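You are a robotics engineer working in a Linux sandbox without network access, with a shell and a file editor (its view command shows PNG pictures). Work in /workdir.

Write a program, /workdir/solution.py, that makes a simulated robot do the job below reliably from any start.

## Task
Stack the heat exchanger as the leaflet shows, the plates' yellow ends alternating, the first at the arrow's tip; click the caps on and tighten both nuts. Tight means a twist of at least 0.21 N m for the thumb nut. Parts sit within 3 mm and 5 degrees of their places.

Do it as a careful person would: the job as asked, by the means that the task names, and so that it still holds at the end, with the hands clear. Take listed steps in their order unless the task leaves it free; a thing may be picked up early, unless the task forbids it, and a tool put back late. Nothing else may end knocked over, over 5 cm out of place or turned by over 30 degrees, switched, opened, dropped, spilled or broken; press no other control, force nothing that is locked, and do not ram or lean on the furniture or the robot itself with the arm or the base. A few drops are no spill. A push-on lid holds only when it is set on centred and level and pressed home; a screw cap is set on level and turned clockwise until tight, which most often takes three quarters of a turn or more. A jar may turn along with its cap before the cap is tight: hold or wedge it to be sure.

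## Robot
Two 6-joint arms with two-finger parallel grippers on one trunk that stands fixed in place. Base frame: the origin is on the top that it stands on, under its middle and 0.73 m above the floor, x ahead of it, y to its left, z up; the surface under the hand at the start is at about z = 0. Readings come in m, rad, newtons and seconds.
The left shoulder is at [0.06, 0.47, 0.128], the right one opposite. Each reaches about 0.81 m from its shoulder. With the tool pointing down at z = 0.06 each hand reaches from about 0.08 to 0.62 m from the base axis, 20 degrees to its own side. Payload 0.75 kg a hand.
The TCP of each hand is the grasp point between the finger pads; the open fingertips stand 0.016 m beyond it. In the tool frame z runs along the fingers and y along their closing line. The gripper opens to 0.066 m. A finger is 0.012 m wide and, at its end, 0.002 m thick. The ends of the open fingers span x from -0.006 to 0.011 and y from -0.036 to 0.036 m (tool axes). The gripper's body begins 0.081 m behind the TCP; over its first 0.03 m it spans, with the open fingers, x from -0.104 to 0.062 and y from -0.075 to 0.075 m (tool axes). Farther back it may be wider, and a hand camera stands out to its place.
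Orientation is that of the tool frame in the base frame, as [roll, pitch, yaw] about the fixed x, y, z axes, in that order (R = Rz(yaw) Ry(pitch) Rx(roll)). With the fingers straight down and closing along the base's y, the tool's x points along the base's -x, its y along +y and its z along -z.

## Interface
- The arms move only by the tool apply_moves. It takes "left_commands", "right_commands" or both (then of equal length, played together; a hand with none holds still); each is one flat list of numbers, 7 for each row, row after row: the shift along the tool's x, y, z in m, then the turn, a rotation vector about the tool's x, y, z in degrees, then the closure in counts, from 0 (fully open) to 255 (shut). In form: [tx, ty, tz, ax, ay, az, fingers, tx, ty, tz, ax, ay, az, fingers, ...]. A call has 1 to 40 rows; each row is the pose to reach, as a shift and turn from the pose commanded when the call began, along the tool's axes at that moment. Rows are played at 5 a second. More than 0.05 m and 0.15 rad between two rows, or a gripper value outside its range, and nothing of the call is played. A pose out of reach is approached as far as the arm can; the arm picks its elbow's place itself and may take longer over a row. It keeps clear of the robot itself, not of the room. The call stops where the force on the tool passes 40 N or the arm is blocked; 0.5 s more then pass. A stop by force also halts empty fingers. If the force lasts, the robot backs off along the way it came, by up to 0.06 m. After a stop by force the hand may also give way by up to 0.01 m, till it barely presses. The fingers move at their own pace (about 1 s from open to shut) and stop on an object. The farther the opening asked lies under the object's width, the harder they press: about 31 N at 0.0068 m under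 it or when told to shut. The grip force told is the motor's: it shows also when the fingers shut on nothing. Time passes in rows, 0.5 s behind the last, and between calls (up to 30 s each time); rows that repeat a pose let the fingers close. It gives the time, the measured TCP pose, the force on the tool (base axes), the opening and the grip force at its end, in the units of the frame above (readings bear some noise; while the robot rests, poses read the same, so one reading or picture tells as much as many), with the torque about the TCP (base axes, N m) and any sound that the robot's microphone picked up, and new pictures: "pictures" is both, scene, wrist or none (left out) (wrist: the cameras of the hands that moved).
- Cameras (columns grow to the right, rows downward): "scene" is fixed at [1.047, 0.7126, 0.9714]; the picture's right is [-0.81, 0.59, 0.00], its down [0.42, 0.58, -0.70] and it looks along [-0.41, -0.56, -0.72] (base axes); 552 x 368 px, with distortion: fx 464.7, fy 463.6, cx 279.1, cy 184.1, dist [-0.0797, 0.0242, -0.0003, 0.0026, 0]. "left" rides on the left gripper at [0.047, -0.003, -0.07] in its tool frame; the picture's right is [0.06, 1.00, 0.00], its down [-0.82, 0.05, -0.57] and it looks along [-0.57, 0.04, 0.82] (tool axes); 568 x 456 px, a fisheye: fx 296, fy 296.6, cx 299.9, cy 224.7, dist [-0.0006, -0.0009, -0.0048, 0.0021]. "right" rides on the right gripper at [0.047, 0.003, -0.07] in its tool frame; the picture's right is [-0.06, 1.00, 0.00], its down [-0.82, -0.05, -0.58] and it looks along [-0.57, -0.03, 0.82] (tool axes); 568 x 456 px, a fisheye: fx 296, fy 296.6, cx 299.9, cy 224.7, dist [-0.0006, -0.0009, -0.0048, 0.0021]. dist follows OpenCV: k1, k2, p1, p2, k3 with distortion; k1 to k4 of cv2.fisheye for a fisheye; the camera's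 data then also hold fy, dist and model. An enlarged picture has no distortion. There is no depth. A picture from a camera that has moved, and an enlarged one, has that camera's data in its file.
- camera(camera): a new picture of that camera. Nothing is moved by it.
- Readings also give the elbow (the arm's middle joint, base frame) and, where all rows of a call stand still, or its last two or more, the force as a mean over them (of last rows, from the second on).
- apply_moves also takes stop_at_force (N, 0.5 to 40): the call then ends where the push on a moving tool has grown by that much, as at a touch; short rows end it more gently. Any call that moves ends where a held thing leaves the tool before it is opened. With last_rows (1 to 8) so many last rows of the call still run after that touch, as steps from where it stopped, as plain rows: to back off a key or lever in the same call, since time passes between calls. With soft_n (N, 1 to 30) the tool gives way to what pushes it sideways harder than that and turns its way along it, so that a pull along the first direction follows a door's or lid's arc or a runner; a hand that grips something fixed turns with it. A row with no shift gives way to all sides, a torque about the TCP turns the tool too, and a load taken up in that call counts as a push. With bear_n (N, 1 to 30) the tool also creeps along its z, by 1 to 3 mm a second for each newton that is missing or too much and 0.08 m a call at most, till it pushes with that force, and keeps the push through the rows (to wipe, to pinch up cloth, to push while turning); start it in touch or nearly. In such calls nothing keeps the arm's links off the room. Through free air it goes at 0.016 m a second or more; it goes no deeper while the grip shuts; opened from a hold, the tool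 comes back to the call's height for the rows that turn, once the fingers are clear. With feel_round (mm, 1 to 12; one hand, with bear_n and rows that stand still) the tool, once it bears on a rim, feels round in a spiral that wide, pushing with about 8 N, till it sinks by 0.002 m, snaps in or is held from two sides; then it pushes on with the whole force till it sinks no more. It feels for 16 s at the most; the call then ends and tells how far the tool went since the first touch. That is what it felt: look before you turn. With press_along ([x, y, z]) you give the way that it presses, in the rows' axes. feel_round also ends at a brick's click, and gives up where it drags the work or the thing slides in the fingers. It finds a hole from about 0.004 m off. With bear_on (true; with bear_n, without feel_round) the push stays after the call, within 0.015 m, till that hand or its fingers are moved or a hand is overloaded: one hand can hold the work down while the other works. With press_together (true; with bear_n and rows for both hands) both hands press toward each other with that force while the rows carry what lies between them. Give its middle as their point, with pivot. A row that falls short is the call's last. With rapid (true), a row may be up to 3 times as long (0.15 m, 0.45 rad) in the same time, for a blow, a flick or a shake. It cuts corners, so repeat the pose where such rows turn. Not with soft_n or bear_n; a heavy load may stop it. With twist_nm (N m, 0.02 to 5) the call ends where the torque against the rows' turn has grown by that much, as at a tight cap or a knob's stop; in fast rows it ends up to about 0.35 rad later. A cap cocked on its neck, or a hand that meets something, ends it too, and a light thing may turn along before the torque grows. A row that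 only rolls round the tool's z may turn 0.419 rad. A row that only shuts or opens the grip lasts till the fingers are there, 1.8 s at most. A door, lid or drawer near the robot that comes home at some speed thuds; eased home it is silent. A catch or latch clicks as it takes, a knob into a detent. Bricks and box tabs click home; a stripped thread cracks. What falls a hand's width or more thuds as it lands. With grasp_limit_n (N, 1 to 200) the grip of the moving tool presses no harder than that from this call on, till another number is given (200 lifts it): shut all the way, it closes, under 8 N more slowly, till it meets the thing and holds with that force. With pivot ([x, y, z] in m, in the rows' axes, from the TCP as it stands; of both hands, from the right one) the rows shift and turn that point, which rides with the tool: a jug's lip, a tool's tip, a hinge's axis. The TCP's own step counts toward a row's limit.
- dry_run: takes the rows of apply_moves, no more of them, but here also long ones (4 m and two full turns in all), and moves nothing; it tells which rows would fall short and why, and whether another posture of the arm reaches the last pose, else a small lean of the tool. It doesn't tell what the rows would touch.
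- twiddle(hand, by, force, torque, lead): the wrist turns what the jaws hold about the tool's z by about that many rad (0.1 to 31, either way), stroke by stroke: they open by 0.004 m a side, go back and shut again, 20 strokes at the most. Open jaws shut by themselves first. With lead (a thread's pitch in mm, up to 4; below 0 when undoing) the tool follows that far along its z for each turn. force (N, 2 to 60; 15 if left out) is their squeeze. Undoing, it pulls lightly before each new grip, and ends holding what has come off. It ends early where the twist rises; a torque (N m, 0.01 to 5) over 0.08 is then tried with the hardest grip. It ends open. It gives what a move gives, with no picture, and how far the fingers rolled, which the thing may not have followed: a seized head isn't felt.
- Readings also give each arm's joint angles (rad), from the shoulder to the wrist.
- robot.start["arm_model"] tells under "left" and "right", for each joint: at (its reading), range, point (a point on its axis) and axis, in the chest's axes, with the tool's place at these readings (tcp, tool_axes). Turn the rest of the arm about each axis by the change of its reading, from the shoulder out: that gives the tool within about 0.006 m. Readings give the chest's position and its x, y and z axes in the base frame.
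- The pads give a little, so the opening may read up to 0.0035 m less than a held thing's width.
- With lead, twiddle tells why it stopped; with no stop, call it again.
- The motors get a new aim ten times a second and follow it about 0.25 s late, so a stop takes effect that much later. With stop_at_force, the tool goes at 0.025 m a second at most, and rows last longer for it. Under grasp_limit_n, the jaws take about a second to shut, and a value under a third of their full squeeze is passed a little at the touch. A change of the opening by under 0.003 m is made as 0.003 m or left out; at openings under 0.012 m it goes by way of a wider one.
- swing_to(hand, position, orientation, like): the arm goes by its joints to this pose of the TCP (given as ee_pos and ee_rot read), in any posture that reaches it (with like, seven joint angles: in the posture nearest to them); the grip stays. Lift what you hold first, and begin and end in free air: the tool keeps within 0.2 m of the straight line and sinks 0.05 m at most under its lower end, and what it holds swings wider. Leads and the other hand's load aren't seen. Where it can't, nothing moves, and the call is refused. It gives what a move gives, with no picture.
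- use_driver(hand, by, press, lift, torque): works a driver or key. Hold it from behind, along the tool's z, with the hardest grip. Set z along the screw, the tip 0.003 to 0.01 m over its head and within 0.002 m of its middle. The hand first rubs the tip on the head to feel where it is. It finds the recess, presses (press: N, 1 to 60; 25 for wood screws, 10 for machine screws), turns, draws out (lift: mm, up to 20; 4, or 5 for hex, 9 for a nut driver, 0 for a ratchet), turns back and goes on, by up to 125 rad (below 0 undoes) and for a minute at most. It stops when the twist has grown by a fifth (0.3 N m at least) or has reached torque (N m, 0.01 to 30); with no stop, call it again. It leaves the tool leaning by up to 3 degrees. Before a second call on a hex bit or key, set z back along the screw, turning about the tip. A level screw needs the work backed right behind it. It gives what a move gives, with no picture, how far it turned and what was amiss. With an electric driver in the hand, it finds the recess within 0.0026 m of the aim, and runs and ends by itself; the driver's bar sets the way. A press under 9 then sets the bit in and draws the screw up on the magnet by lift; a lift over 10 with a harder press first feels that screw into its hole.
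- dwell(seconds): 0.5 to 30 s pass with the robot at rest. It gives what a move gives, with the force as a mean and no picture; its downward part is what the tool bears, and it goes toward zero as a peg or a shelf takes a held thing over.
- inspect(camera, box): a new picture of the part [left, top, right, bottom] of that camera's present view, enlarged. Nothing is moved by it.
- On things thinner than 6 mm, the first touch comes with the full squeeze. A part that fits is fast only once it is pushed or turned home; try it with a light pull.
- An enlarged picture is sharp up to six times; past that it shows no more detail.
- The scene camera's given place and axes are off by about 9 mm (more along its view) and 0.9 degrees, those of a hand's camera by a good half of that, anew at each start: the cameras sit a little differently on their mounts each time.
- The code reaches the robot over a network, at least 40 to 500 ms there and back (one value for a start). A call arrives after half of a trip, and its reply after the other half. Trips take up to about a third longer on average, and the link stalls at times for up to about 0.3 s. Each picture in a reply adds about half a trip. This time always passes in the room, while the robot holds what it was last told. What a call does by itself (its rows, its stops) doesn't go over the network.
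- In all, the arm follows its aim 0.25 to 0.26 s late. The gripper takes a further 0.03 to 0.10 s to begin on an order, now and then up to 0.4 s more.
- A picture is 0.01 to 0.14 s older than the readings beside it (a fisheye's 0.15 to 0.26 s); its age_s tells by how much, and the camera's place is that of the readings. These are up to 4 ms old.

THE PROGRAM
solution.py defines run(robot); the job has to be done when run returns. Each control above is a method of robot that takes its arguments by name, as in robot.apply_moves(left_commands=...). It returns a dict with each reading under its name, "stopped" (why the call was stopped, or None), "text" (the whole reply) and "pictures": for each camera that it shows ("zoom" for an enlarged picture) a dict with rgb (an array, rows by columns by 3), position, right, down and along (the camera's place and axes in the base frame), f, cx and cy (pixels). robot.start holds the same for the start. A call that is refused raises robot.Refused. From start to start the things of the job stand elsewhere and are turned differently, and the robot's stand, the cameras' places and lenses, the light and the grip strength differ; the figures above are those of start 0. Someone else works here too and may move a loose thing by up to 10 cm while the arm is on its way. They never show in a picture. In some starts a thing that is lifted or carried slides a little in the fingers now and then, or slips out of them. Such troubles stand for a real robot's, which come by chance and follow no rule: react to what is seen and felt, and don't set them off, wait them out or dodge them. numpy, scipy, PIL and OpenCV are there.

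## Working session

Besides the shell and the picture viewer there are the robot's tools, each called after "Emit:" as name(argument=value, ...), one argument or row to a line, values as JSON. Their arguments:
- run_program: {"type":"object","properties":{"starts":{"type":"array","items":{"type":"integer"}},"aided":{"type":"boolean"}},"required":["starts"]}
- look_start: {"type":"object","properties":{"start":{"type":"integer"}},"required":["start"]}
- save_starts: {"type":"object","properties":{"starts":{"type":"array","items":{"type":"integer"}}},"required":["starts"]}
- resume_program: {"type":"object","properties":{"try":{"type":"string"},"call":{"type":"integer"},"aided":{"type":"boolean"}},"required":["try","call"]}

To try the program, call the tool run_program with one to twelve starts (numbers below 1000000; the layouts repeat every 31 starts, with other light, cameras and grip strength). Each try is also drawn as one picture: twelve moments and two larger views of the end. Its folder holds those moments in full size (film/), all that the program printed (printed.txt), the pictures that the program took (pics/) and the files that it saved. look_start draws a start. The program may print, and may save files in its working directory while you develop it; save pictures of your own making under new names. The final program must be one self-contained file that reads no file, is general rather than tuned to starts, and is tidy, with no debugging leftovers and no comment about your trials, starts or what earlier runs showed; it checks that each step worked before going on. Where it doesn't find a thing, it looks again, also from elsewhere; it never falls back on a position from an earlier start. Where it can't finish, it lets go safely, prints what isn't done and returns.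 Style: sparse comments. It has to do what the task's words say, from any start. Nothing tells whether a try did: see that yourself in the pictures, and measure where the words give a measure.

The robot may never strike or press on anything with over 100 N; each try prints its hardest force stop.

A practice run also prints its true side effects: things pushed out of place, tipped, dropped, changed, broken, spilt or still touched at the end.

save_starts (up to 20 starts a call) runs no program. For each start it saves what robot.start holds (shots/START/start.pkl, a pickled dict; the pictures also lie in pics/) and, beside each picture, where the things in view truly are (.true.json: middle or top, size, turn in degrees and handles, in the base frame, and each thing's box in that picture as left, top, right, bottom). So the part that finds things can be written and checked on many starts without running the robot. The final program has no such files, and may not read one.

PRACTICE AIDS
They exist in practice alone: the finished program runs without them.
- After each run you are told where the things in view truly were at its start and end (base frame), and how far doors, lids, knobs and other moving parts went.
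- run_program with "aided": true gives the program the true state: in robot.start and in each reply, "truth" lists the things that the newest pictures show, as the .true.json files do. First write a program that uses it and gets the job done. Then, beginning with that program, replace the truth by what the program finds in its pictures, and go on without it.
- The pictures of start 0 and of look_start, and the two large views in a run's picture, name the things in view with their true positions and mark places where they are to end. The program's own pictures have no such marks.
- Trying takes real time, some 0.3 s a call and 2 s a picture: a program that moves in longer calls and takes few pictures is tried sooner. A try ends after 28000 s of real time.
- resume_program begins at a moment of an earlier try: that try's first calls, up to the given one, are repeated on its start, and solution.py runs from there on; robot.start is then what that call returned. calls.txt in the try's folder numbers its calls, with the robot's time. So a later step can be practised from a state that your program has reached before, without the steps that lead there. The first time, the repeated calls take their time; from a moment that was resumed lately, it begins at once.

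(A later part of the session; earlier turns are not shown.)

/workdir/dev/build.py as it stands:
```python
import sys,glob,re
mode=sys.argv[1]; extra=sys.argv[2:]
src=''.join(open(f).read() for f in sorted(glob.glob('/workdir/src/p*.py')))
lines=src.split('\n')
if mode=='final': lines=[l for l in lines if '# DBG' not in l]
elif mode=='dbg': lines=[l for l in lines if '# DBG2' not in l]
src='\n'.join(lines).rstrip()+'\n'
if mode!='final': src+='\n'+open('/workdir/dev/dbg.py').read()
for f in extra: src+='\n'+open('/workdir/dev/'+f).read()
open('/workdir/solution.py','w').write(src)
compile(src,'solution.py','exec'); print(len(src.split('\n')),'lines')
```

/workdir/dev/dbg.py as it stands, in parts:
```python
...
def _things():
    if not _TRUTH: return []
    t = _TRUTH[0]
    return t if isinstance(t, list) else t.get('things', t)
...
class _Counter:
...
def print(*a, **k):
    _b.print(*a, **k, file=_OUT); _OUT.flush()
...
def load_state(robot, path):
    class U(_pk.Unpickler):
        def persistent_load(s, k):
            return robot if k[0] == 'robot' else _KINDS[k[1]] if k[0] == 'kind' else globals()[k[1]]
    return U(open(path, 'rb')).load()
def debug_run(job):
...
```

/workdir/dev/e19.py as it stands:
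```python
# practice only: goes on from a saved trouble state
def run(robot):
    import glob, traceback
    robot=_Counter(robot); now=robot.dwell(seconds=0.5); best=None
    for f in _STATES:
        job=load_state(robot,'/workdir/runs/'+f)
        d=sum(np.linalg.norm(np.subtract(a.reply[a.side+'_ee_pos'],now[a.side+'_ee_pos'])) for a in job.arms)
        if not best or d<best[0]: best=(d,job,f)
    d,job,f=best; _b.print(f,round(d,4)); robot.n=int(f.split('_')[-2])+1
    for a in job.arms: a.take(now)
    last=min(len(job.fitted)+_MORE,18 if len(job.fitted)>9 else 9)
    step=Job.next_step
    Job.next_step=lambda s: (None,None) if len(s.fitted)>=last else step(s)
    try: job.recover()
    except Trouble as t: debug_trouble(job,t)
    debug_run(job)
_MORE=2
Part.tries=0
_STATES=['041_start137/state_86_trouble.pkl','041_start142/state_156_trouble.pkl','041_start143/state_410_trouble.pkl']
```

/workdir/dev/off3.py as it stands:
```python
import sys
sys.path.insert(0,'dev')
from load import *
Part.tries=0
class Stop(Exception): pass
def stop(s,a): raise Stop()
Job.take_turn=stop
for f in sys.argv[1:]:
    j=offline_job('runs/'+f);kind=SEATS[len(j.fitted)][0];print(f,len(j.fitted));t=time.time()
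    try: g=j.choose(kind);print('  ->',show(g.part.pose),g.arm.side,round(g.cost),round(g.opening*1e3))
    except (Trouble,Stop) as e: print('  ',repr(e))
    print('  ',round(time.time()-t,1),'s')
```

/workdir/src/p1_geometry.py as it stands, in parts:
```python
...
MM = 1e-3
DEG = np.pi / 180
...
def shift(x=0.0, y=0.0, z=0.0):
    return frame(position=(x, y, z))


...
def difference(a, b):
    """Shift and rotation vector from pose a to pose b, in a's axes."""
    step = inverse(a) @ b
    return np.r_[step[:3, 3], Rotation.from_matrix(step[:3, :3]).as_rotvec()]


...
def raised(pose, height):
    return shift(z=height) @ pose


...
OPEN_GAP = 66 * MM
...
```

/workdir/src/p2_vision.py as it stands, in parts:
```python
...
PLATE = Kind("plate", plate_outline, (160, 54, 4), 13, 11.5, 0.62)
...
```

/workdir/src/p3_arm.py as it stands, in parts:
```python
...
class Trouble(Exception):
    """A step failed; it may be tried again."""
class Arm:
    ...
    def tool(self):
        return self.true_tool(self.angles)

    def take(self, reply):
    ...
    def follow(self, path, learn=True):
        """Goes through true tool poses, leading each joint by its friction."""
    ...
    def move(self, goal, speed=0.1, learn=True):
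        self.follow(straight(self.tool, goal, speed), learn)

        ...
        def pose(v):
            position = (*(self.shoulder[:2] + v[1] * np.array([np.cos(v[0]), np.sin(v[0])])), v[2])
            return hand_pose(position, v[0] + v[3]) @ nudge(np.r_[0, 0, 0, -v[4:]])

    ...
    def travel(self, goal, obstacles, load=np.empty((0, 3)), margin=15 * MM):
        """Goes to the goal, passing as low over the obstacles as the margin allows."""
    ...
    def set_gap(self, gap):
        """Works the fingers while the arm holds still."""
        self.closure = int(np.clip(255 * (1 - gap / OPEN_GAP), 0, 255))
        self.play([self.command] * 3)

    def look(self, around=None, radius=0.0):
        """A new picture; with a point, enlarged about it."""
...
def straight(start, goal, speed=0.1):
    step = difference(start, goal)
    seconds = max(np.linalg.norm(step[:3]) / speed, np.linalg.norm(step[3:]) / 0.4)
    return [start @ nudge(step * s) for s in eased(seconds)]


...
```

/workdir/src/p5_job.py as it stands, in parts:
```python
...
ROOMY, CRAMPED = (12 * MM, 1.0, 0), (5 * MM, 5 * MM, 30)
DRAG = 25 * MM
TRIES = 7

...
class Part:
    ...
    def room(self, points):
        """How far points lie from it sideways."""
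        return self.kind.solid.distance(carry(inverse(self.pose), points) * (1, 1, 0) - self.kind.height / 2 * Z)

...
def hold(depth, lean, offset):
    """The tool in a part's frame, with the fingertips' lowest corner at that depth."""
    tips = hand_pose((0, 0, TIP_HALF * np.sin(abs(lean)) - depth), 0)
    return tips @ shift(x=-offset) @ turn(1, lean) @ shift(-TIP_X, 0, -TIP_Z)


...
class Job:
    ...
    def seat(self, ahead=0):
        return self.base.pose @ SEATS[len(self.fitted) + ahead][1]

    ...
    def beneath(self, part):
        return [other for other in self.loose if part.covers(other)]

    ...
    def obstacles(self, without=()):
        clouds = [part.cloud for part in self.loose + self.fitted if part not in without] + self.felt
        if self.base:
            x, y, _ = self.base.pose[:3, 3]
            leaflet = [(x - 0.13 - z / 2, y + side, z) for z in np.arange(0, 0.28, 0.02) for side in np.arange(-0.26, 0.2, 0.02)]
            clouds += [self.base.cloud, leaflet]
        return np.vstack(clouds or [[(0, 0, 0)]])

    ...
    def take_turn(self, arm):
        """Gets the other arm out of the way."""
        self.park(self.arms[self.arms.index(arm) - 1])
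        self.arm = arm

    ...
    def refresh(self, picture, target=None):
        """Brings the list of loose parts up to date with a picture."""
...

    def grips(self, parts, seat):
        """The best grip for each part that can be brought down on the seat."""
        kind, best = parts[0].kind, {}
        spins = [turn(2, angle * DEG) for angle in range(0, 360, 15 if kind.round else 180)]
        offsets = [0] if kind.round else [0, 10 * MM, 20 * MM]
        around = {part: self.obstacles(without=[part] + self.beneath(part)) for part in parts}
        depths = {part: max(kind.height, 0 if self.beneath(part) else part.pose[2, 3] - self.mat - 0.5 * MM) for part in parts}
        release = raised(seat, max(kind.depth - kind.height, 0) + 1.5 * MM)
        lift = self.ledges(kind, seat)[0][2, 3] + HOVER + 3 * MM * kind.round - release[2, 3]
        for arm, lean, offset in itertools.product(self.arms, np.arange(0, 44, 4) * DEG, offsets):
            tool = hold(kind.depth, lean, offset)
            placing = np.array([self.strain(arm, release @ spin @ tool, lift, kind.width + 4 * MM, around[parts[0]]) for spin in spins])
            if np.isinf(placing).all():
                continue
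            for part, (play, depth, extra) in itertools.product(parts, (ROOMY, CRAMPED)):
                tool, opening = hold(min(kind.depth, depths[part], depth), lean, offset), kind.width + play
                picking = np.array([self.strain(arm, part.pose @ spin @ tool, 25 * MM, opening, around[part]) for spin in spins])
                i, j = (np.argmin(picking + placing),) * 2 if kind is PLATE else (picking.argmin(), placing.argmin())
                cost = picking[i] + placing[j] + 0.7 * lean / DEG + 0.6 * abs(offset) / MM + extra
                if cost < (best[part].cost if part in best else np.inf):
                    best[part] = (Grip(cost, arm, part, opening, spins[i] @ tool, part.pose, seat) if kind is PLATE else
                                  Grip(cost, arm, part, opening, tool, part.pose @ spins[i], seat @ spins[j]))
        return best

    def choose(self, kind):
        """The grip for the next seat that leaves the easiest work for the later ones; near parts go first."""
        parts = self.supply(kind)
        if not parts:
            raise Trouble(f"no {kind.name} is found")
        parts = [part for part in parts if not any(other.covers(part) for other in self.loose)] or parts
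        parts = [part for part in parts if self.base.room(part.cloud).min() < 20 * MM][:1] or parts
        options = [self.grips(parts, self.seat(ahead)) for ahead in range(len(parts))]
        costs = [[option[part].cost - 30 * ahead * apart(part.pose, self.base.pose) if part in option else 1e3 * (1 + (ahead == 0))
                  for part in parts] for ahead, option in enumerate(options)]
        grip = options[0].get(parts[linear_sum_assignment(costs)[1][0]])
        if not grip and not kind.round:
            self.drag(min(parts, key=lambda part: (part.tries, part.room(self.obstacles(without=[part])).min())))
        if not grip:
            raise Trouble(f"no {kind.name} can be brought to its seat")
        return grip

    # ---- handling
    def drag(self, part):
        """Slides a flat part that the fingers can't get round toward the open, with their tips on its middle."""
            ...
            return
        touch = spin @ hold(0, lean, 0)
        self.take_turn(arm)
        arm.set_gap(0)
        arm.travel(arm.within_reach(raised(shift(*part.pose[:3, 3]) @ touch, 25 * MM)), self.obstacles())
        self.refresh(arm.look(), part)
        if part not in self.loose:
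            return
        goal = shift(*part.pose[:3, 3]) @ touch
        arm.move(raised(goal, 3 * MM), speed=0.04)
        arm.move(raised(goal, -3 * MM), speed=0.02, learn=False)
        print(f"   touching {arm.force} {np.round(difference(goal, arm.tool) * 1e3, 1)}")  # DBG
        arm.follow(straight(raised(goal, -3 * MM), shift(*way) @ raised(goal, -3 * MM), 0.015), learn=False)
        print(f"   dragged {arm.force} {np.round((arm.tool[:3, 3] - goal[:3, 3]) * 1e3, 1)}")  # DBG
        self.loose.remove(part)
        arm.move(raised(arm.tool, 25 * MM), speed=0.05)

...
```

View /tmp/m.png

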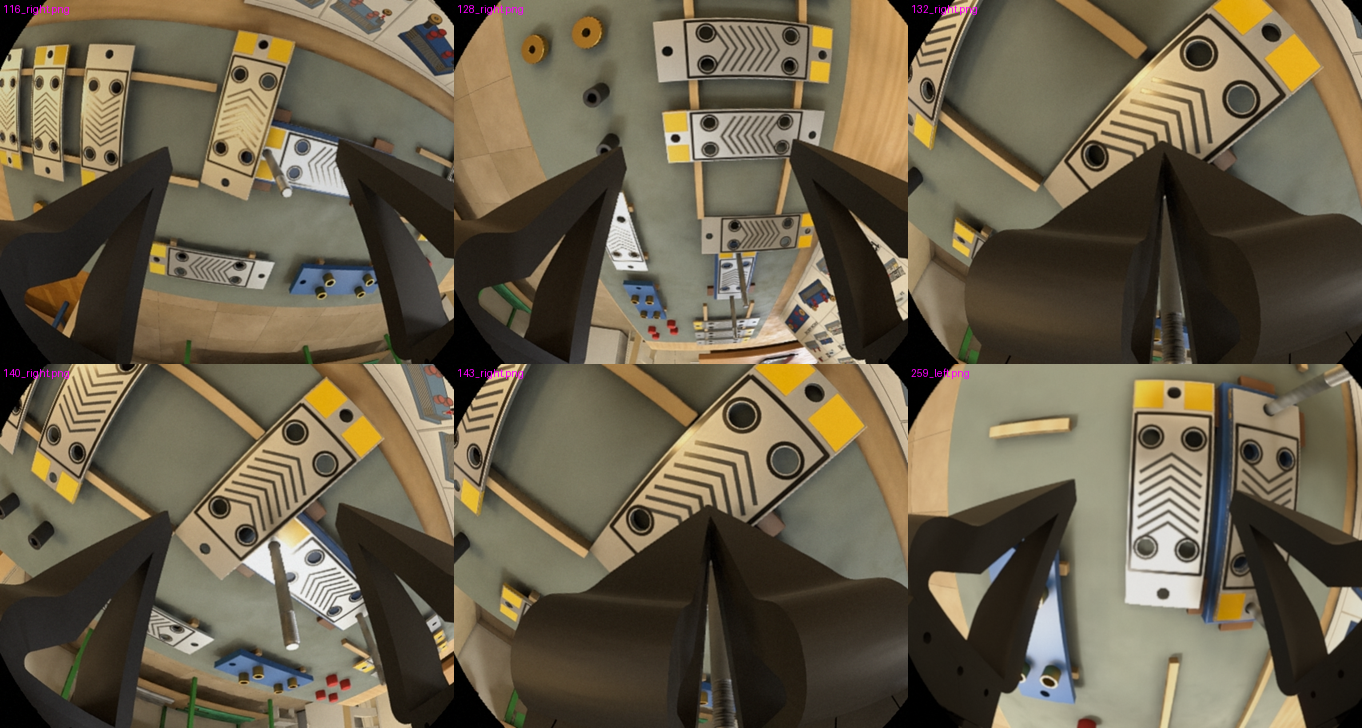

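```bash
cd /workdir && cat > dev/edit.py <<'E'
def edit(p,*pairs):
    s=open(p).read()
    for a,b in pairs:
        assert s.count(a)==1,(s.count(a),a)
        s=s.replace(a,b)
    open(p,'w').write(s)
E
python3 - <<'E'
import sys; sys.path.insert(0,'dev')
from edit import edit
edit('src/p5_job.py',
('''DRAG = 25 * MM
''','''MIDDLE, END = (0, 10 * MM, 20 * MM), (35 * MM, 50 * MM)  # where along its length a flat part is taken
DRAG = 25 * MM
'''),
('''    def grips(self, parts, seat):''','''    def grips(self, parts, seat, offsets=MIDDLE):'''),
('''        offsets = [0] if kind.round else [0, 10 * MM, 20 * MM]
''',''),
('''        depths = {part: max(kind.height, 0 if self.beneath(part) else part.pose[2, 3] - self.mat - 0.5 * MM) for part in parts}
''','''        low_edges = {part: part.pose[2, 3] - abs(part.pose[2, 1]) * kind.width / 2 - self.mat for part in parts}
        depths = {part: max(kind.height, 0 if self.beneath(part) else low_edges[part] - 0.5 * MM) for part in parts}
'''),
('''np.arange(0, 44, 4) * DEG, offsets):''','''np.arange(0, 44, 4) * DEG, [0] if kind.round else offsets):'''),
('''        if not grip and not kind.round:
            self.drag(min(parts, key=lambda part: (part.tries, part.room(self.obstacles(without=[part])).min())))
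        if not grip:
            raise Trouble(f"no {kind.name} can be brought to its seat")
        return grip
''','''        grip = grip or min(self.grips(parts, self.seat(), END).values(), key=lambda grip: grip.cost, default=None)
        if grip:
            return grip
        if not kind.round:
            self.drag(min(parts, key=lambda part: (part.tries, part.room(self.obstacles(without=[part])).min())))
        raise Trouble(f"no {kind.name} can be brought to its seat")
'''),
('''        goal = shift(*part.pose[:3, 3]) @ touch
        arm.move(raised(goal, 3 * MM), speed=0.04)
        arm.move(raised(goal, -3 * MM), speed=0.02, learn=False)
        print(f"   touching {arm.force} {np.round(difference(goal, arm.tool) * 1e3, 1)}")  # DBG
        arm.follow(straight(raised(goal, -3 * MM), shift(*way) @ raised(goal, -3 * MM), 0.015), learn=False)
''','''        goal = shift(*part.pose[:3, 3] - 5 * MM * Z) @ touch
        arm.move(goal, speed=0.02, learn=False)
        print(f"   touching {arm.force} {np.round(difference(goal, arm.tool) * 1e3, 1)}")  # DBG
        arm.follow(straight(goal, shift(*way - 2 * MM * Z) @ goal, 0.015), learn=False)
'''))
E
python3 dev/off3.py 041_start137/state_90_cleared.pkl 041_start142/state_622_trouble.pkl 041_start142/state_622_cleared.pkl 041_start143/state_410_trouble.pkl; ls runs/041_start137/state_5* runs/041_start143/state_5*; cat > dev/e22.py <<'E'

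# practice only: pushes two plates together, then has them fitted
def run(robot):
    robot=_Counter(robot); now=robot.dwell(seconds=0.5)
    job=load_state(robot,'/workdir/runs/'+_STATE); Part.tries=0
    for a in job.arms: a.take(now)
    plates=[p for p in job.loose if p.kind is PLATE]
    near=lambda y: min(plates,key=lambda p: np.linalg.norm(p.pose[:2,3]-(0.415,y)))
    chosen=[]
    for y0,y1 in _PAIRS:
        p,q=near(y0),near(y1); arm=job.arms[y0<0]; s=np.sign(y1-y0); job.take_turn(arm); arm.set_gap(0)
        x,y,z=p.pose[:3,3]; tool=lambda dy,dz: shift(x,y+dy,z+dz)@hold(7*MM,8*DEG,0)
        arm.travel(tool(-s*0.040,0.03),job.obstacles()); arm.move(tool(-s*0.040,0),0.03); arm.move(tool(s*0.002,0),0.02,False); arm.move(tool(-s*0.005,0),0.02,False)
        arm.move(tool(0,0.07)); arm.set_gap(OPEN_GAP); job.loose.remove(p); job.refresh(arm.look())
        print('truth',[(t['centre'],t.get('turn')) for t in _things() if 'chevron' in t['name'] and abs(t['centre'][1]-y1)<0.08])
    supply=Job.supply
    def only(s,kind):
        parts=supply(s,kind)
        if kind is not PLATE or s.grip or not _only[0]: return parts
        return [p for p in parts if any(abs(p.pose[1,3]-(a+b)/2)<0.075 for a,b in _PAIRS) and p.pose[0,3]<0.5] or parts
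    _only=[False]; choose=Job.choose
    def ch(s,kind):
        _only[0]=True
        try: return choose(s,kind)
        finally: _only[0]=False
    Job.supply=only; Job.choose=ch
    step=Job.next_step
    Job.next_step=lambda s: (None,None) if len(s.fitted)>=2*len(_PAIRS) else step(s)
    debug_run(job)
_STATE='041_start143/state_55_done.pkl'
_PAIRS=[(0.356,0.439),(-0.213,-0.296)]
E
python3 dev/build.py all e19.py
```

```text
041_start137/state_90_cleared.pkl 1
  -> [385.7 -69.6 26.4 y177.6 t23.2] right 73 66
   0.2 s
041_start142/state_622_trouble.pkl 7
drag plate [478.8 26.5 18.7 y-89.3 t9.4] by [25.  0.  0.] left heading 90 lean 16 effort 54
   Stop()
   0.8 s
041_start142/state_622_cleared.pkl 7
drag plate [478.8 26.5 18.7 y-89.3 t9.4] by [25.  0.  0.] left heading 90 lean 16 effort 54
   Stop()
   0.8 s
041_start143/state_410_trouble.pkl 8
drag plate [476.5 62.1 22.6 y89.5 t15.9] by [25.  0.  0.] left heading 75 lean 24 effort 41
   Stop()
   0.8 s
runs/041_start137/state_55_done.pkl
runs/041_start143/state_55_done.pkl
1643 lines
```

Emit:
resume_program(
  try="041_start137",
  call=86,
  aided=true,
)

```text
start 137: the program ran to its end; ended at 528 s after 119 calls; force stops 0; side effects: none; picture: runs/047_start137/film.png
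truly, at the start (base frame, m): chevron plate middle [0.415, -0.13, 0.023], turned 180.0 degrees; chevron plate middle [0.415, -0.213, 0.023], turned 180.0 degrees; chevron plate middle [0.415, -0.296, 0.023], turned 0.0 degrees; chevron plate middle [0.415, -0.379, 0.023], turned 180.0 degrees; chevron plate middle [0.415, 0.19, 0.023], turned 0.0 degrees; chevron plate middle [0.415, 0.273, 0.023], turned 180.0 degrees; chevron plate middle [0.415, 0.356, 0.023], turned 0.0 degrees; chevron plate middle [0.415, 0.439, 0.023], turned 0.0 degrees; chevron plate middle [0.58, -0.07, 0.023], turned 90.0 degrees; cover plate middle [0.58, 0.13, 0.033], turned 90.0 degrees; spacer sleeve middle [0.555, -0.21, 0.025], turned 90.0 degrees; spacer sleeve middle [0.555, -0.265, 0.025], turned 90.0 degrees; thumb nut middle [0.555, -0.325, 0.019], turned 90.0 degrees; thumb nut middle [0.617, -0.325, 0.019], turned 90.0 degrees; port cap middle [0.55, 0.27, 0.021], turned 90.0 degrees; port cap middle [0.55, 0.325, 0.021], turned 90.0 degrees
truly, at the end (base frame, m): chevron plate middle [0.414, 0.029, 0.032], turned -90.0 degrees; chevron plate middle [0.415, -0.213, 0.023], turned 180.0 degrees; chevron plate middle [0.415, -0.296, 0.023], turned 0.0 degrees; chevron plate middle [0.415, -0.379, 0.023], turned 180.0 degrees; chevron plate middle [0.416, 0.031, 0.028], turned 90.0 degrees; chevron plate middle [0.415, 0.273, 0.023], turned 180.0 degrees; chevron plate middle [0.415, 0.356, 0.023], turned 0.0 degrees; chevron plate middle [0.415, 0.439, 0.023], turned 0.0 degrees; chevron plate middle [0.415, 0.03, 0.036], turned 90.0 degrees; cover plate middle [0.58, 0.13, 0.033], turned 90.0 degrees; spacer sleeve middle [0.555, -0.21, 0.025], turned 90.0 degrees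; spacer sleeve middle [0.555, -0.265, 0.025], turned 90.0 degrees; thumb nut middle [0.555, -0.325, 0.019], turned 90.0 degrees; thumb nut middle [0.617, -0.325, 0.019], turned 90.0 degrees; port cap middle [0.55, 0.27, 0.021], turned 90.0 degrees; port cap middle [0.55, 0.325, 0.021], turned 90.0 degrees
041_start137/state_86_trouble.pkl 0.0024
TROUBLE call 115 t=332 pic 8 step 1 right at [443.8 -76.5 40.9 y-176.1 t152.7]: the fingers meet something beside the plate
TROUBLE call 125 t=359 pic 10 step 1 right at [386.7 -91.3 57.4 y-134.9 t179.6]: no plate can be brought to its seat
TROUBLE call 135 t=384 pic 12 step 1 right at [388.0 -93.5 59.4 y-134.9 t179.8]: no plate can be brought to its seat
TROUBLE call 145 t=409 pic 14 step 1 right at [388.7 -94.9 57.9 y-134.8 t179.7]: no plate can be brought to its seat
fitted 3 tight [] t=527 real 242 cpu 39
```

Emit:
resume_program(
  try="041_start143",
  call=410,
  aided=true,
)

```text
start 143: the program ran to its end; ended at 1060 s after 84 calls; force stops 0; side effects: none; picture: runs/048_start143/film.png
truly, at the start (base frame, m): chevron plate middle [0.415, -0.13, 0.023], turned 180.0 degrees; chevron plate middle [0.415, -0.213, 0.023], turned 180.0 degrees; chevron plate middle [0.415, -0.296, 0.023], turned 0.0 degrees; chevron plate middle [0.415, -0.379, 0.023], turned 180.0 degrees; chevron plate middle [0.415, 0.19, 0.023], turned 0.0 degrees; chevron plate middle [0.415, 0.273, 0.023], turned 180.0 degrees; chevron plate middle [0.415, 0.356, 0.023], turned 0.0 degrees; chevron plate middle [0.415, 0.439, 0.023], turned 0.0 degrees; chevron plate middle [0.58, -0.07, 0.023], turned 90.0 degrees; cover plate middle [0.58, 0.13, 0.033], turned 90.0 degrees; spacer sleeve middle [0.555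, -0.21, 0.025], turned 90.0 degrees; spacer sleeve middle [0.555, -0.265, 0.025], turned 90.0 degrees; thumb nut middle [0.555, -0.325, 0.019], turned 90.0 degrees; thumb nut middle [0.617, -0.325, 0.019], turned 90.0 degrees; port cap middle [0.55, 0.27, 0.021], turned 90.0 degrees; port cap middle [0.55, 0.325, 0.021], turned 90.0 degrees
truly, at the end (base frame, m): chevron plate middle [0.415, 0.029, 0.032], turned -90.0 degrees; chevron plate middle [0.415, 0.029, 0.04], turned -90.0 degrees; chevron plate middle [0.416, 0.029, 0.048], turned -90.0 degrees; chevron plate middle [0.415, 0.03, 0.056], turned -90.0 degrees; chevron plate middle [0.415, 0.029, 0.028], turned 90.0 degrees; chevron plate middle [0.496, -0.018, 0.014], turned -93.0 degrees; chevron plate middle [0.415, 0.029, 0.044], turned 90.0 degrees; chevron plate middle [0.415, 0.031, 0.052], turned 90.0 degrees; chevron plate middle [0.415, 0.029, 0.036], turned 89.0 degrees; cover plate middle [0.58, 0.13, 0.033], turned 90.0 degrees; spacer sleeve middle [0.555, -0.21, 0.025], turned 90.0 degrees; spacer sleeve middle [0.555, -0.265, 0.025], turned 90.0 degrees; thumb nut middle [0.555, -0.325, 0.019], turned 90.0 degrees; thumb nut middle [0.617, -0.325, 0.019], turned 90.0 degrees; port cap middle [0.55, 0.27, 0.021], turned 90.0 degrees; port cap middle [0.55, 0.325, 0.021], turned 90.0 degrees
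041_start143/state_410_trouble.pkl 0.0021
TROUBLE call 420 t=894 pic 2 step 8 left at [501.5 71.6 51.5 y-105.0 t155.9]: no plate can be brought to its seat
TROUBLE call 430 t=916 pic 4 step 8 left at [507.7 71.5 53.7 y-105.2 t148.0]: no plate can be brought to its seat
TROUBLE call 440 t=936 pic 6 step 8 left at [510.7 69.9 53.8 y-105.0 t147.5]: no plate can be brought to its seat
TROUBLE call 450 t=958 pic 8 step 8 left at [514.3 59.6 53.6 y-104.9 t148.1]: no plate can be brought to its seat
TROUBLE call 460 t=980 pic 10 step 8 left at [504.2 36.7 56.0 y-74.2 t163.3]: no plate can be brought to its seat
TROUBLE call 470 t=1001 pic 12 step 8 left at [503.4 18.1 53.7 y-74.8 t155.2]: no plate can be brought to its seat
TROUBLE call 480 t=1022 pic 14 step 8 left at [506.9 2.5 57.1 y-89.7 t147.6]: no plate can be brought to its seat
TROUBLE call 491 t=1052 pic 16 step 8 right at [500.7 -36.8 47.2 y90.3 t147.6]: no plate can be brought to its seat
fitted 8 tight [] t=1060 real 176 cpu 35
```

```bash
cd /workdir; for r in runs/047_* runs/048_*; do echo $r; grep -n -E "drag|touching|new |TROUBLE|^plate|placed|gripped|in hand" $r/out.txt | cut -c1-150; done; python3 dev/build.py all e22.py
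```

```text
runs/047_start137
3:   placed [   0.2   -0.1   -3.4   11.5   -4.2 3141.5] 0.99
11:   new plate [386.3 -69.7 26.9 y177.7 t22.3] s0.73
12:plate 1: right cost 73 [386.3 -69.7 26.9 y177.7 t22.3] lean 16 open 66 t=302.8
23:TROUBLE call 115 t=332 pic 8 step 1 right at [443.8 -76.5 40.9 y-176.1 t152.7]: the fingers meet something beside the plate
25:drag plate [385.4 -69.7 26.0 y177.5 t22.5] by [ -0. -25.   0.] right heading 45 lean 0 effort 0
27:   touching [-0.67 -0.1  16.53] [ -1.5   1.4  -6.6  -7.2 -14.   -0.9]
28:   dragged [3.88 5.03 0.32] [ -1.1 -24.   -1.9]
29:TROUBLE call 125 t=359 pic 10 step 1 right at [386.7 -91.3 57.4 y-134.9 t179.6]: no plate can be brought to its seat
30:   new plate [386.3 -71.9 25.9 y178.4 t21.4] s0.99
32:drag plate [386.3 -71.9 25.9 y178.4 t21.4] by [ -0. -25.   0.] right heading 45 lean 0 effort 0
34:   touching [-0.52 -1.12 17.79] [-0.8 -0.2 -6.5 -2.2 -8.   1.1]
35:   dragged [3.91 5.56 0.47] [ -0.9 -23.8  -1.5]
36:TROUBLE call 135 t=384 pic 12 step 1 right at [388.0 -93.5 59.4 y-134.9 t179.8]: no plate can be brought to its seat
37:   new plate [386.1 -73.7 25.4 y179.8 t20.6] s0.99
39:drag plate [386.1 -73.7 25.4 y179.8 t20.6] by [ -0. -25.   0.] right heading 45 lean 0 effort 0
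41:   touching [-1.81 -1.27 17.64] [-0.7  1.6 -6.8 -5.3 -8.5 -7.7]
42:   dragged [4.15 5.09 0.15] [  0.  -23.8  -1.9]
43:TROUBLE call 145 t=409 pic 14 step 1 right at [388.7 -94.9 57.9 y-134.8 t179.7]: no plate can be brought to its seat
44:   new plate [386.2 -73.8 25.2 y179.7 t20.6] s0.99
46:plate 1: right cost 107 [386.2 -73.8 25.2 y179.7 t20.6] lean 20 open 59 t=414.1
57:   gripped gap 53.0 force [ 2.5  -0.67 11.46] off [-0.4  0.3 -1.3 -6.   0.3  3.9]
58:   in hand [ 0.6  0.2 -0.1  1.3 15.7  3.3] s1.00 v0.71 bite 2.5 gap 53.0 force [1.45 1.6  1.19]
63:   in hand [ 0.  -0.  -0.1  1.   3.9 -0.1] s1.00 v0.71 bite 2.6 gap 53.0 force [-1.43 -1.3   0.35]
67:   in hand [ 0.   0.  -0.2 -0.8  4.  -0.2] s1.00 v0.71 bite 2.6 gap 53.0 force [1.19 1.05 1.42]
69:   in hand [ 0.  -0.  -0.   0.1  0.6 -0. ] s1.00 v0.71 bite 2.6 gap 53.0 force [1.33 1.13 1.48]
70:   in hand [ 0.  -0.  -0.1 -0.6  2.9  0. ] s1.00 v0.71 bite 2.6 gap 53.0 force [0.57 0.59 1.01]
71:   placed [-0.1  0.6  0.2 -1.5  1.6 -0.9] 1.0
73:plate 2: right cost 73 [581.7 -69.2 25.3 y-90.1 t0.0] lean 32 open 66 t=475.5
78:   gripped gap 53.1 force [ 2.35 -0.02  6.18] off [-1.  -0.1  0.8  0.7  9.6  2.6]
79:   in hand [-0.1  0.  -0.2 -2.7 -5.3 -3.8] s1.00 v0.87 bite 12.3 gap 53.1 force [4.09 3.41 0.42]
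82:   in hand [-0.  -0.  -0.   0.3 -1.5  0. ] s1.00 v0.87 bite 12.3 gap 53.1 force [0.95 1.15 1.41]
86:   in hand [-0.   0.  -0.1 -0.4 -3.3 -0.1] s1.00 v0.88 bite 12.3 gap 53.1 force [0.86 0.91 1.39]
88:   in hand [-0.  -0.   0.   0.5 -0.4  0.1] s1.00 v0.88 bite 12.3 gap 53.1 force [0.67 0.9  0.98]
89:   placed [-0.4  0.6  0.1 -2.1 -7.3  5.9] 0.99
runs/048_start143
4:drag plate [476.6 62.1 22.3 y89.5 t16.0] by [25.  0.  0.] left heading 75 lean 24 effort 42
6:   touching [0.32 0.77 5.91] [ 2.2 -1.6 -4.3  7.3  2.1  2.3]
7:   dragged [-6.46  3.82  1.93] [23.3 -0.9 -0.4]
8:TROUBLE call 420 t=894 pic 2 step 8 left at [501.5 71.6 51.5 y-105.0 t155.9]: no plate can be brought to its seat
9:   new plate [480.1 61.6 20.7 y89.6 t9.3] s0.99
11:drag plate [480.1 61.6 20.7 y89.6 t9.3] by [25.  0.  0.] left heading 75 lean 32 effort 43
13:   touching [-2.97  3.66  6.1 ] [ 2.7 -0.9 -4.6  6.5  7.3 -0.5]
14:   dragged [-6.7   3.53  3.22] [24.  -2.   2.5]
15:TROUBLE call 430 t=916 pic 4 step 8 left at [507.7 71.5 53.7 y-105.2 t148.0]: no plate can be brought to its seat
16:   new plate [484.0 61.3 20.3 y88.9 t8.1] s0.99
18:drag plate [484.0 61.3 20.3 y88.9 t8.1] by [25.  0.  0.] left heading 75 lean 32 effort 43
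20:   touching [-0.27  0.71  4.84] [ 4.  -1.1 -4.5  2.9  9.4  3.9]
21:   dragged [-7.38  3.2   3.43] [23.9 -2.8  3.3]
22:TROUBLE call 440 t=936 pic 6 step 8 left at [510.7 69.9 53.8 y-105.0 t147.5]: no plate can be brought to its seat
24:   new plate [489.5 60.2 20.2 y87.5 t7.1] s1.00
26:drag plate [489.5 60.2 20.2 y87.5 t7.1] by [ 22. -13.   0.] left heading 75 lean 32 effort 47
28:   touching [-1.89  2.36  6.45] [ 3.4 -1.1 -4.6  8.7  5.3  7.3]
29:   dragged [-7.75  4.45  3.43] [ 21.5 -12.7   2.8]
30:TROUBLE call 450 t=958 pic 8 step 8 left at [514.3 59.6 53.6 y-104.9 t148.1]: no plate can be brought to its seat
32:   new plate [502.7 51.0 16.6 y86.7 t1.1] s0.99
34:drag plate [502.7 51.0 16.6 y86.7 t1.1] by [ -0. -25.   0.] left heading 105 lean 16 effort 47
36:   touching [-0.03  0.9  10.24] [ 2.2 -1.1 -5.2  2.9  4.8 -4.9]
37:   dragged [-5.41  7.35  5.24] [  4.6 -22.3   5.5]
38:TROUBLE call 460 t=980 pic 10 step 8 left at [504.2 36.7 56.0 y-74.2 t163.3]: no plate can be brought to its seat
39:   new plate [507.8 30.6 15.9 y86.7 t0.5] s1.00
41:drag plate [507.8 30.6 15.9 y86.7 t0.5] by [ -6. -24.   0.] left heading 105 lean 24 effort 48
43:   touching [0.12 0.11 8.98] [ 3.5 -0.2 -4.6  0.7  8.1  1.3]
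44:   dragged [-4.99  6.71  4.7 ] [ -1.1 -21.7   5.8]
45:TROUBLE call 470 t=1001 pic 12 step 8 left at [503.4 18.1 53.7 y-74.8 t155.2]: no plate can be brought to its seat
46:   new plate [507.6 12.2 16.1 y86.8 t0.5] s0.99
48:drag plate [507.6 12.2 16.1 y86.8 t0.5] by [ -6. -24.   0.] left heading 90 lean 32 effort 49
50:   touching [0.43 1.2  8.95] [ 3.6 -1.3 -4.4  3.   7.9 -4.7]
51:   dragged [-5.08  6.66  4.3 ] [ -1.1 -21.4   5.8]
52:TROUBLE call 480 t=1022 pic 14 step 8 left at [506.9 2.5 57.1 y-89.7 t147.6]: no plate can be brought to its seat
53:   new plate [507.1 -5.3 16.6 y86.9 t0.5] s0.99
55:drag plate [507.1 -5.3 16.6 y86.9 t0.5] by [ -6. -24.   0.] right heading -90 lean 32 effort 48
57:   touching [ 1.81 -0.97 13.66] [ 4.2  1.3 -3.9  3.3 13.3 -1.3]
58:   dragged [5.97 6.22 4.26] [ -6.5 -18.6   5.6]
59:TROUBLE call 491 t=1052 pic 16 step 8 right at [500.7 -36.8 47.2 y90.3 t147.6]: no plate can be brought to its seat
1655 lines
```

Emit:
resume_program(
  try="041_start143",
  call=55,
  aided=true,
)

```text
start 143: the program ran to its end; ended at 359 s after 106 calls; force stops 0; side effects: none; picture: runs/049_start143/film.png
truly, at the start (base frame, m): chevron plate middle [0.415, -0.13, 0.023], turned 180.0 degrees; chevron plate middle [0.415, -0.213, 0.023], turned 180.0 degrees; chevron plate middle [0.415, -0.296, 0.023], turned 0.0 degrees; chevron plate middle [0.415, -0.379, 0.023], turned 180.0 degrees; chevron plate middle [0.415, 0.19, 0.023], turned 0.0 degrees; chevron plate middle [0.415, 0.273, 0.023], turned 180.0 degrees; chevron plate middle [0.415, 0.356, 0.023], turned 0.0 degrees; chevron plate middle [0.415, 0.439, 0.023], turned 0.0 degrees; chevron plate middle [0.58, -0.07, 0.023], turned 90.0 degrees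; cover plate middle [0.58, 0.13, 0.033], turned 90.0 degrees; spacer sleeve middle [0.555, -0.21, 0.025], turned 90.0 degrees; spacer sleeve middle [0.555, -0.265, 0.025], turned 90.0 degrees; thumb nut middle [0.555, -0.325, 0.019], turned 90.0 degrees; thumb nut middle [0.617, -0.325, 0.019], turned 90.0 degrees; port cap middle [0.55, 0.27, 0.021], turned 90.0 degrees; port cap middle [0.55, 0.325, 0.021], turned 90.0 degrees
truly, at the end (base frame, m): chevron plate middle [0.415, -0.13, 0.023], turned 180.0 degrees; chevron plate middle [0.418, -0.242, 0.023], turned 178.0 degrees; chevron plate middle [0.415, -0.299, 0.023], turned -2.0 degrees; chevron plate middle [0.415, -0.379, 0.023], turned 180.0 degrees; chevron plate middle [0.415, 0.19, 0.023], turned 0.0 degrees; chevron plate middle [0.415, 0.273, 0.023], turned 180.0 degrees; chevron plate middle [0.414, 0.386, 0.023], turned 2.0 degrees; chevron plate middle [0.416, 0.44, 0.023], turned 2.0 degrees; chevron plate middle [0.58, -0.07, 0.023], turned 90.0 degrees; cover plate middle [0.58, 0.13, 0.033], turned 90.0 degrees; spacer sleeve middle [0.555, -0.21, 0.025], turned 90.0 degrees; spacer sleeve middle [0.555, -0.265, 0.025], turned 90.0 degrees; thumb nut middle [0.555, -0.325, 0.019], turned 90.0 degrees; thumb nut middle [0.617, -0.325, 0.019], turned 90.0 degrees; port cap middle [0.55, 0.27, 0.021], turned 90.0 degrees; port cap middle [0.55, 0.325, 0.021], turned 90.0 degrees
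TROUBLE call 25 t=215 pic 4 step 0 left at [428.9 385.9 40.9 y-177.7 t172.9]: the fingers meet something beside the plate
TROUBLE call 35 t=230 pic 7 step 0 left at [447.2 384.9 41.3 y-178.1 t176.7]: the fingers meet something beside the plate
TROUBLE call 45 t=245 pic 10 step 0 left at [430.3 439.2 41.1 y-180.0 t173.1]: the fingers meet something beside the plate
TROUBLE call 55 t=259 pic 13 step 0 left at [449.9 439.8 41.7 y180.0 t177.1]: the fingers meet something beside the plate
TROUBLE call 67 t=281 pic 16 step 0 right at [444.8 -248.6 39.7 y177.2 t168.6]: the fingers meet something beside the plate
TROUBLE call 79 t=304 pic 19 step 0 right at [395.8 -298.0 39.7 y-2.2 t167.0]: the fingers meet something beside the plate
TROUBLE call 91 t=331 pic 22 step 0 left at [462.8 386.3 41.5 y-177.7 t177.0]: the fingers meet something beside the plate
TROUBLE call 103 t=353 pic 25 step 0 right at [463.3 -246.3 39.7 y176.9 t168.7]: the fingers meet something beside the plate
fitted 0 tight [] t=359 real 154 cpu 47
```

```bash
cd /workdir; ls; wc -l src/*.py; cat runs/049_start143/out.txt | tail -n 120 | cut -c1-220
```

```text
dev
pics
runs
shots
sol_042.py
solution.py
src
src_bak1
src_bak2
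src_bak3
start0
  175 src/p1_geometry.py
  366 src/p2_vision.py
  262 src/p3_arm.py
   79 src/p4_calib.py
  667 src/p5_job.py
 1549 total
   refresh plate [424.0 437.5 24.9 y179.5 t0.0] -> [423.4 438.9 25.0 y-178.7 t0.2] s0.99 v0.64
   refresh cap [559.6 322.7 28.8 y-0.0 t0.0] -> [560.9 321.8 28.2 y-0.0 t0.0] s1.00 v1.00
   new plate [421.7 384.8 25.0 y-178.8 t0.5] s0.86
truth [([0.414, 0.386, 0.023], None), ([0.415, 0.44, 0.023], None)]
   refresh plate [418.7 -299.2 24.1 y179.6 t0.0] -> [418.5 -301.5 24.3 y177.6 t0.8] s0.79 v0.69
   new plate [417.6 -247.6 24.3 y-2.2 t0.3] s0.99
truth [([0.414, -0.245, 0.023], None), ([0.415, -0.299, 0.023], None)]
plate 0: left cost 37 [421.7 384.8 25.0 y-178.8 t0.5] lean 8 open 66 t=178.8
   refresh plate [421.7 384.8 25.0 y-178.8 t0.5] -> [422.3 385.0 25.4 y-178.8 t0.6] s0.94 v1.00
   before grip [422.3 385.0 25.4 y-178.8 t0.6] -> [422.0 385.1 25.3 y-178.8 t0.6] s0.94 v1.00
   settle 0 [[0.7, 0.7, 11.0]]
TROUBLE call 25 t=215 pic 4 step 0 left at [428.9 385.9 40.9 y-177.7 t172.9]: the fingers meet something beside the plate
   refresh plate [423.4 438.9 25.0 y-178.7 t0.2] -> [424.1 438.9 24.7 y-178.7 t0.2] s0.77 v0.80
   refresh plate [422.0 385.1 25.3 y-178.8 t0.6] -> [422.3 384.8 24.8 y-178.8 t0.7] s0.98 v1.00
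## state 29_cleared t=218.5
plate 0: left cost 48 [422.3 384.8 24.8 y-178.8 t0.7] lean 4 open 66 t=218.5
   refresh cap [560.9 321.8 28.2 y-0.0 t0.0] -> [561.9 320.9 28.1 y0.0 t0.1] s1.00 v1.00
   refresh plate [422.3 384.8 24.8 y-178.8 t0.7] -> [422.0 384.8 25.0 y-178.8 t0.7] s0.92 v0.86
   before grip [422.0 384.8 25.0 y-178.8 t0.7] -> [422.2 384.8 24.9 y-178.8 t0.5] s0.91 v0.81
   settle 0 [[-0.0, -0.5, 11.7]]
TROUBLE call 35 t=230 pic 7 step 0 left at [447.2 384.9 41.3 y-178.1 t176.7]: the fingers meet something beside the plate
   refresh cap [561.9 320.9 28.1 y0.0 t0.1] -> [562.0 320.8 27.8 y0.0 t0.1] s1.00 v1.00
   refresh plate [422.2 384.8 24.9 y-178.8 t0.5] -> [422.3 384.7 25.0 y-178.8 t0.6] s0.97 v0.90
## state 39_cleared t=233.2
plate 0: left cost 37 [424.1 438.9 24.7 y-178.7 t0.2] lean 8 open 66 t=233.2
   refresh plate [424.1 438.9 24.7 y-178.7 t0.2] -> [424.1 439.3 25.2 y-178.8 t0.5] s0.91 v1.00
   before grip [424.1 439.3 25.2 y-178.8 t0.5] -> [424.1 439.3 25.1 y-178.8 t0.5] s0.94 v1.00
   settle 0 [[0.1, -0.2, 11.4]]
TROUBLE call 45 t=245 pic 10 step 0 left at [430.3 439.2 41.1 y-180.0 t173.1]: the fingers meet something beside the plate
   refresh plate [424.1 439.3 25.1 y-178.8 t0.5] -> [424.1 439.1 25.0 y-178.8 t0.4] s0.93 v1.00
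## state 49_cleared t=248.2
plate 0: left cost 54 [424.1 439.1 25.0 y-178.8 t0.4] lean 4 open 66 t=248.2
   refresh plate [424.1 439.1 25.0 y-178.8 t0.4] -> [424.4 439.4 24.8 y-178.8 t0.5] s0.91 v0.86
   before grip [424.4 439.4 24.8 y-178.8 t0.5] -> [424.2 439.5 25.1 y-178.9 t0.5] s0.90 v0.81
   settle 0 [[0.6, -0.3, 11.8]]
TROUBLE call 55 t=259 pic 13 step 0 left at [449.9 439.8 41.7 y180.0 t177.1]: the fingers meet something beside the plate
   refresh plate [424.2 439.5 25.1 y-178.9 t0.5] -> [424.2 439.3 24.8 y-178.8 t0.5] s0.95 v0.88
   new sleeve [385.4 453.4 37.3 y-0.0 t0.2] s0.86
## state 59_cleared t=262.3
plate 0: right cost 71 [417.6 -247.6 24.3 y-2.2 t0.3] lean 12 open 66 t=205.1
   refresh plate [418.5 -301.5 24.3 y177.6 t0.8] -> [417.6 -302.0 23.0 y177.8 t0.4] s0.93 v0.83
   refresh sleeve [559.2 -269.0 37.0 y-0.0 t0.0] -> [558.2 -269.1 35.7 y-0.0 t0.2] s1.00 v1.00
   refresh sleeve [559.7 -213.8 37.0 y-0.0 t0.0] -> [558.5 -213.9 35.8 y-0.0 t0.2] s1.00 v1.00
   refresh plate [417.6 -247.6 24.3 y-2.2 t0.3] -> [416.6 -247.9 23.1 y-2.2 t0.2] s0.99 v1.00
   before grip [416.6 -247.9 23.1 y-2.2 t0.2] -> [417.0 -247.8 24.2 y-2.3 t0.3] s1.00 v0.94
   settle 0 [[0.6, 0.5, 11.1]]
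   settle 1 [[0.6, 0.4, 11.1]]
TROUBLE call 67 t=281 pic 16 step 0 right at [444.8 -248.6 39.7 y177.2 t168.6]: the fingers meet something beside the plate
   refresh plate [417.6 -302.0 23.0 y177.8 t0.4] -> [418.4 -301.7 24.1 y177.6 t0.5] s0.95 v0.86
   refresh sleeve [558.2 -269.1 35.7 y-0.0 t0.2] -> [561.0 -269.6 35.5 y-0.0 t0.2] s1.00 v1.00
   refresh sleeve [558.5 -213.9 35.8 y-0.0 t0.2] -> [561.5 -213.7 35.7 y-0.0 t0.2] s1.00 v1.00
   refresh plate [417.0 -247.8 24.2 y-2.3 t0.3] -> [417.5 -247.6 24.3 y-2.4 t0.3] s1.00 v1.00
## state 71_cleared t=284.0
plate 0: right cost 82 [418.4 -301.7 24.1 y177.6 t0.5] lean 12 open 66 t=284.0
   refresh plate [418.4 -301.7 24.1 y177.6 t0.5] -> [419.5 -301.7 24.5 y177.7 t0.6] s1.00 v1.00
   refresh plate [417.5 -247.6 24.3 y-2.4 t0.3] -> [418.6 -247.5 24.5 y-2.4 t0.4] s1.00 v0.84
   before grip [419.5 -301.7 24.5 y177.7 t0.6] -> [419.8 -301.5 24.2 y177.6 t0.4] s1.00 v0.94
   settle 0 [[3.0, 2.4, 11.0]]
   settle 1 [[3.2, 2.4, 10.9]]
TROUBLE call 79 t=304 pic 19 step 0 right at [395.8 -298.0 39.7 y-2.2 t167.0]: the fingers meet something beside the plate
   refresh plate [419.8 -301.5 24.2 y177.6 t0.4] -> [419.8 -301.5 24.5 y177.7 t0.5] s1.00 v1.00
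   refresh plate [418.6 -247.5 24.5 y-2.4 t0.4] -> [422.9 -244.9 24.5 y-2.2 t0.4] s0.99 v0.86
## state 83_cleared t=307.6
plate 0: left cost 69 [422.3 384.7 25.0 y-178.8 t0.6] lean 4 open 66 t=269.1
   refresh cap [562.0 320.8 27.8 y0.0 t0.1] -> [561.8 321.1 27.9 y0.0 t0.2] s1.00 v0.92
   refresh plate [422.3 384.7 25.0 y-178.8 t0.6] -> [422.4 385.0 24.9 y-178.8 t0.6] s0.97 v0.71
   before grip [422.4 385.0 24.9 y-178.8 t0.6] -> [422.6 385.1 25.1 y-178.9 t0.4] s0.94 v0.68
   settle 0 [[0.1, 0.4, 11.6]]
TROUBLE call 91 t=331 pic 22 step 0 left at [462.8 386.3 41.5 y-177.7 t177.0]: the fingers meet something beside the plate
   refresh cap [561.8 321.1 27.9 y0.0 t0.2] -> [561.3 320.9 27.7 y0.0 t0.3] s1.00 v0.80
## state 95_cleared t=334.2
plate 0: right cost 77 [422.9 -244.9 24.5 y-2.2 t0.4] lean 12 open 66 t=320.7
   refresh sleeve [561.0 -269.6 35.5 y-0.0 t0.2] -> [560.0 -269.7 35.4 y-0.0 t0.3] s1.00 v1.00
   refresh sleeve [561.5 -213.7 35.7 y-0.0 t0.2] -> [560.4 -213.9 35.5 y-0.0 t0.2] s1.00 v1.00
   refresh plate [422.9 -244.9 24.5 y-2.2 t0.4] -> [421.1 -245.3 23.9 y-2.2 t0.2] s1.00 v0.91
   before grip [421.1 -245.3 23.9 y-2.2 t0.2] -> [421.3 -245.1 23.8 y-2.1 t0.3] s1.00 v0.82
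   settle 0 [[-0.2, 0.4, 11.3]]
   settle 1 [[-0.1, 0.4, 11.3]]
TROUBLE call 103 t=353 pic 25 step 0 right at [463.3 -246.3 39.7 y176.9 t168.7]: the fingers meet something beside the plate
Not done: fitting part 1 of 18, a plate, and all after it, as the fingers meet something beside the plate.
```

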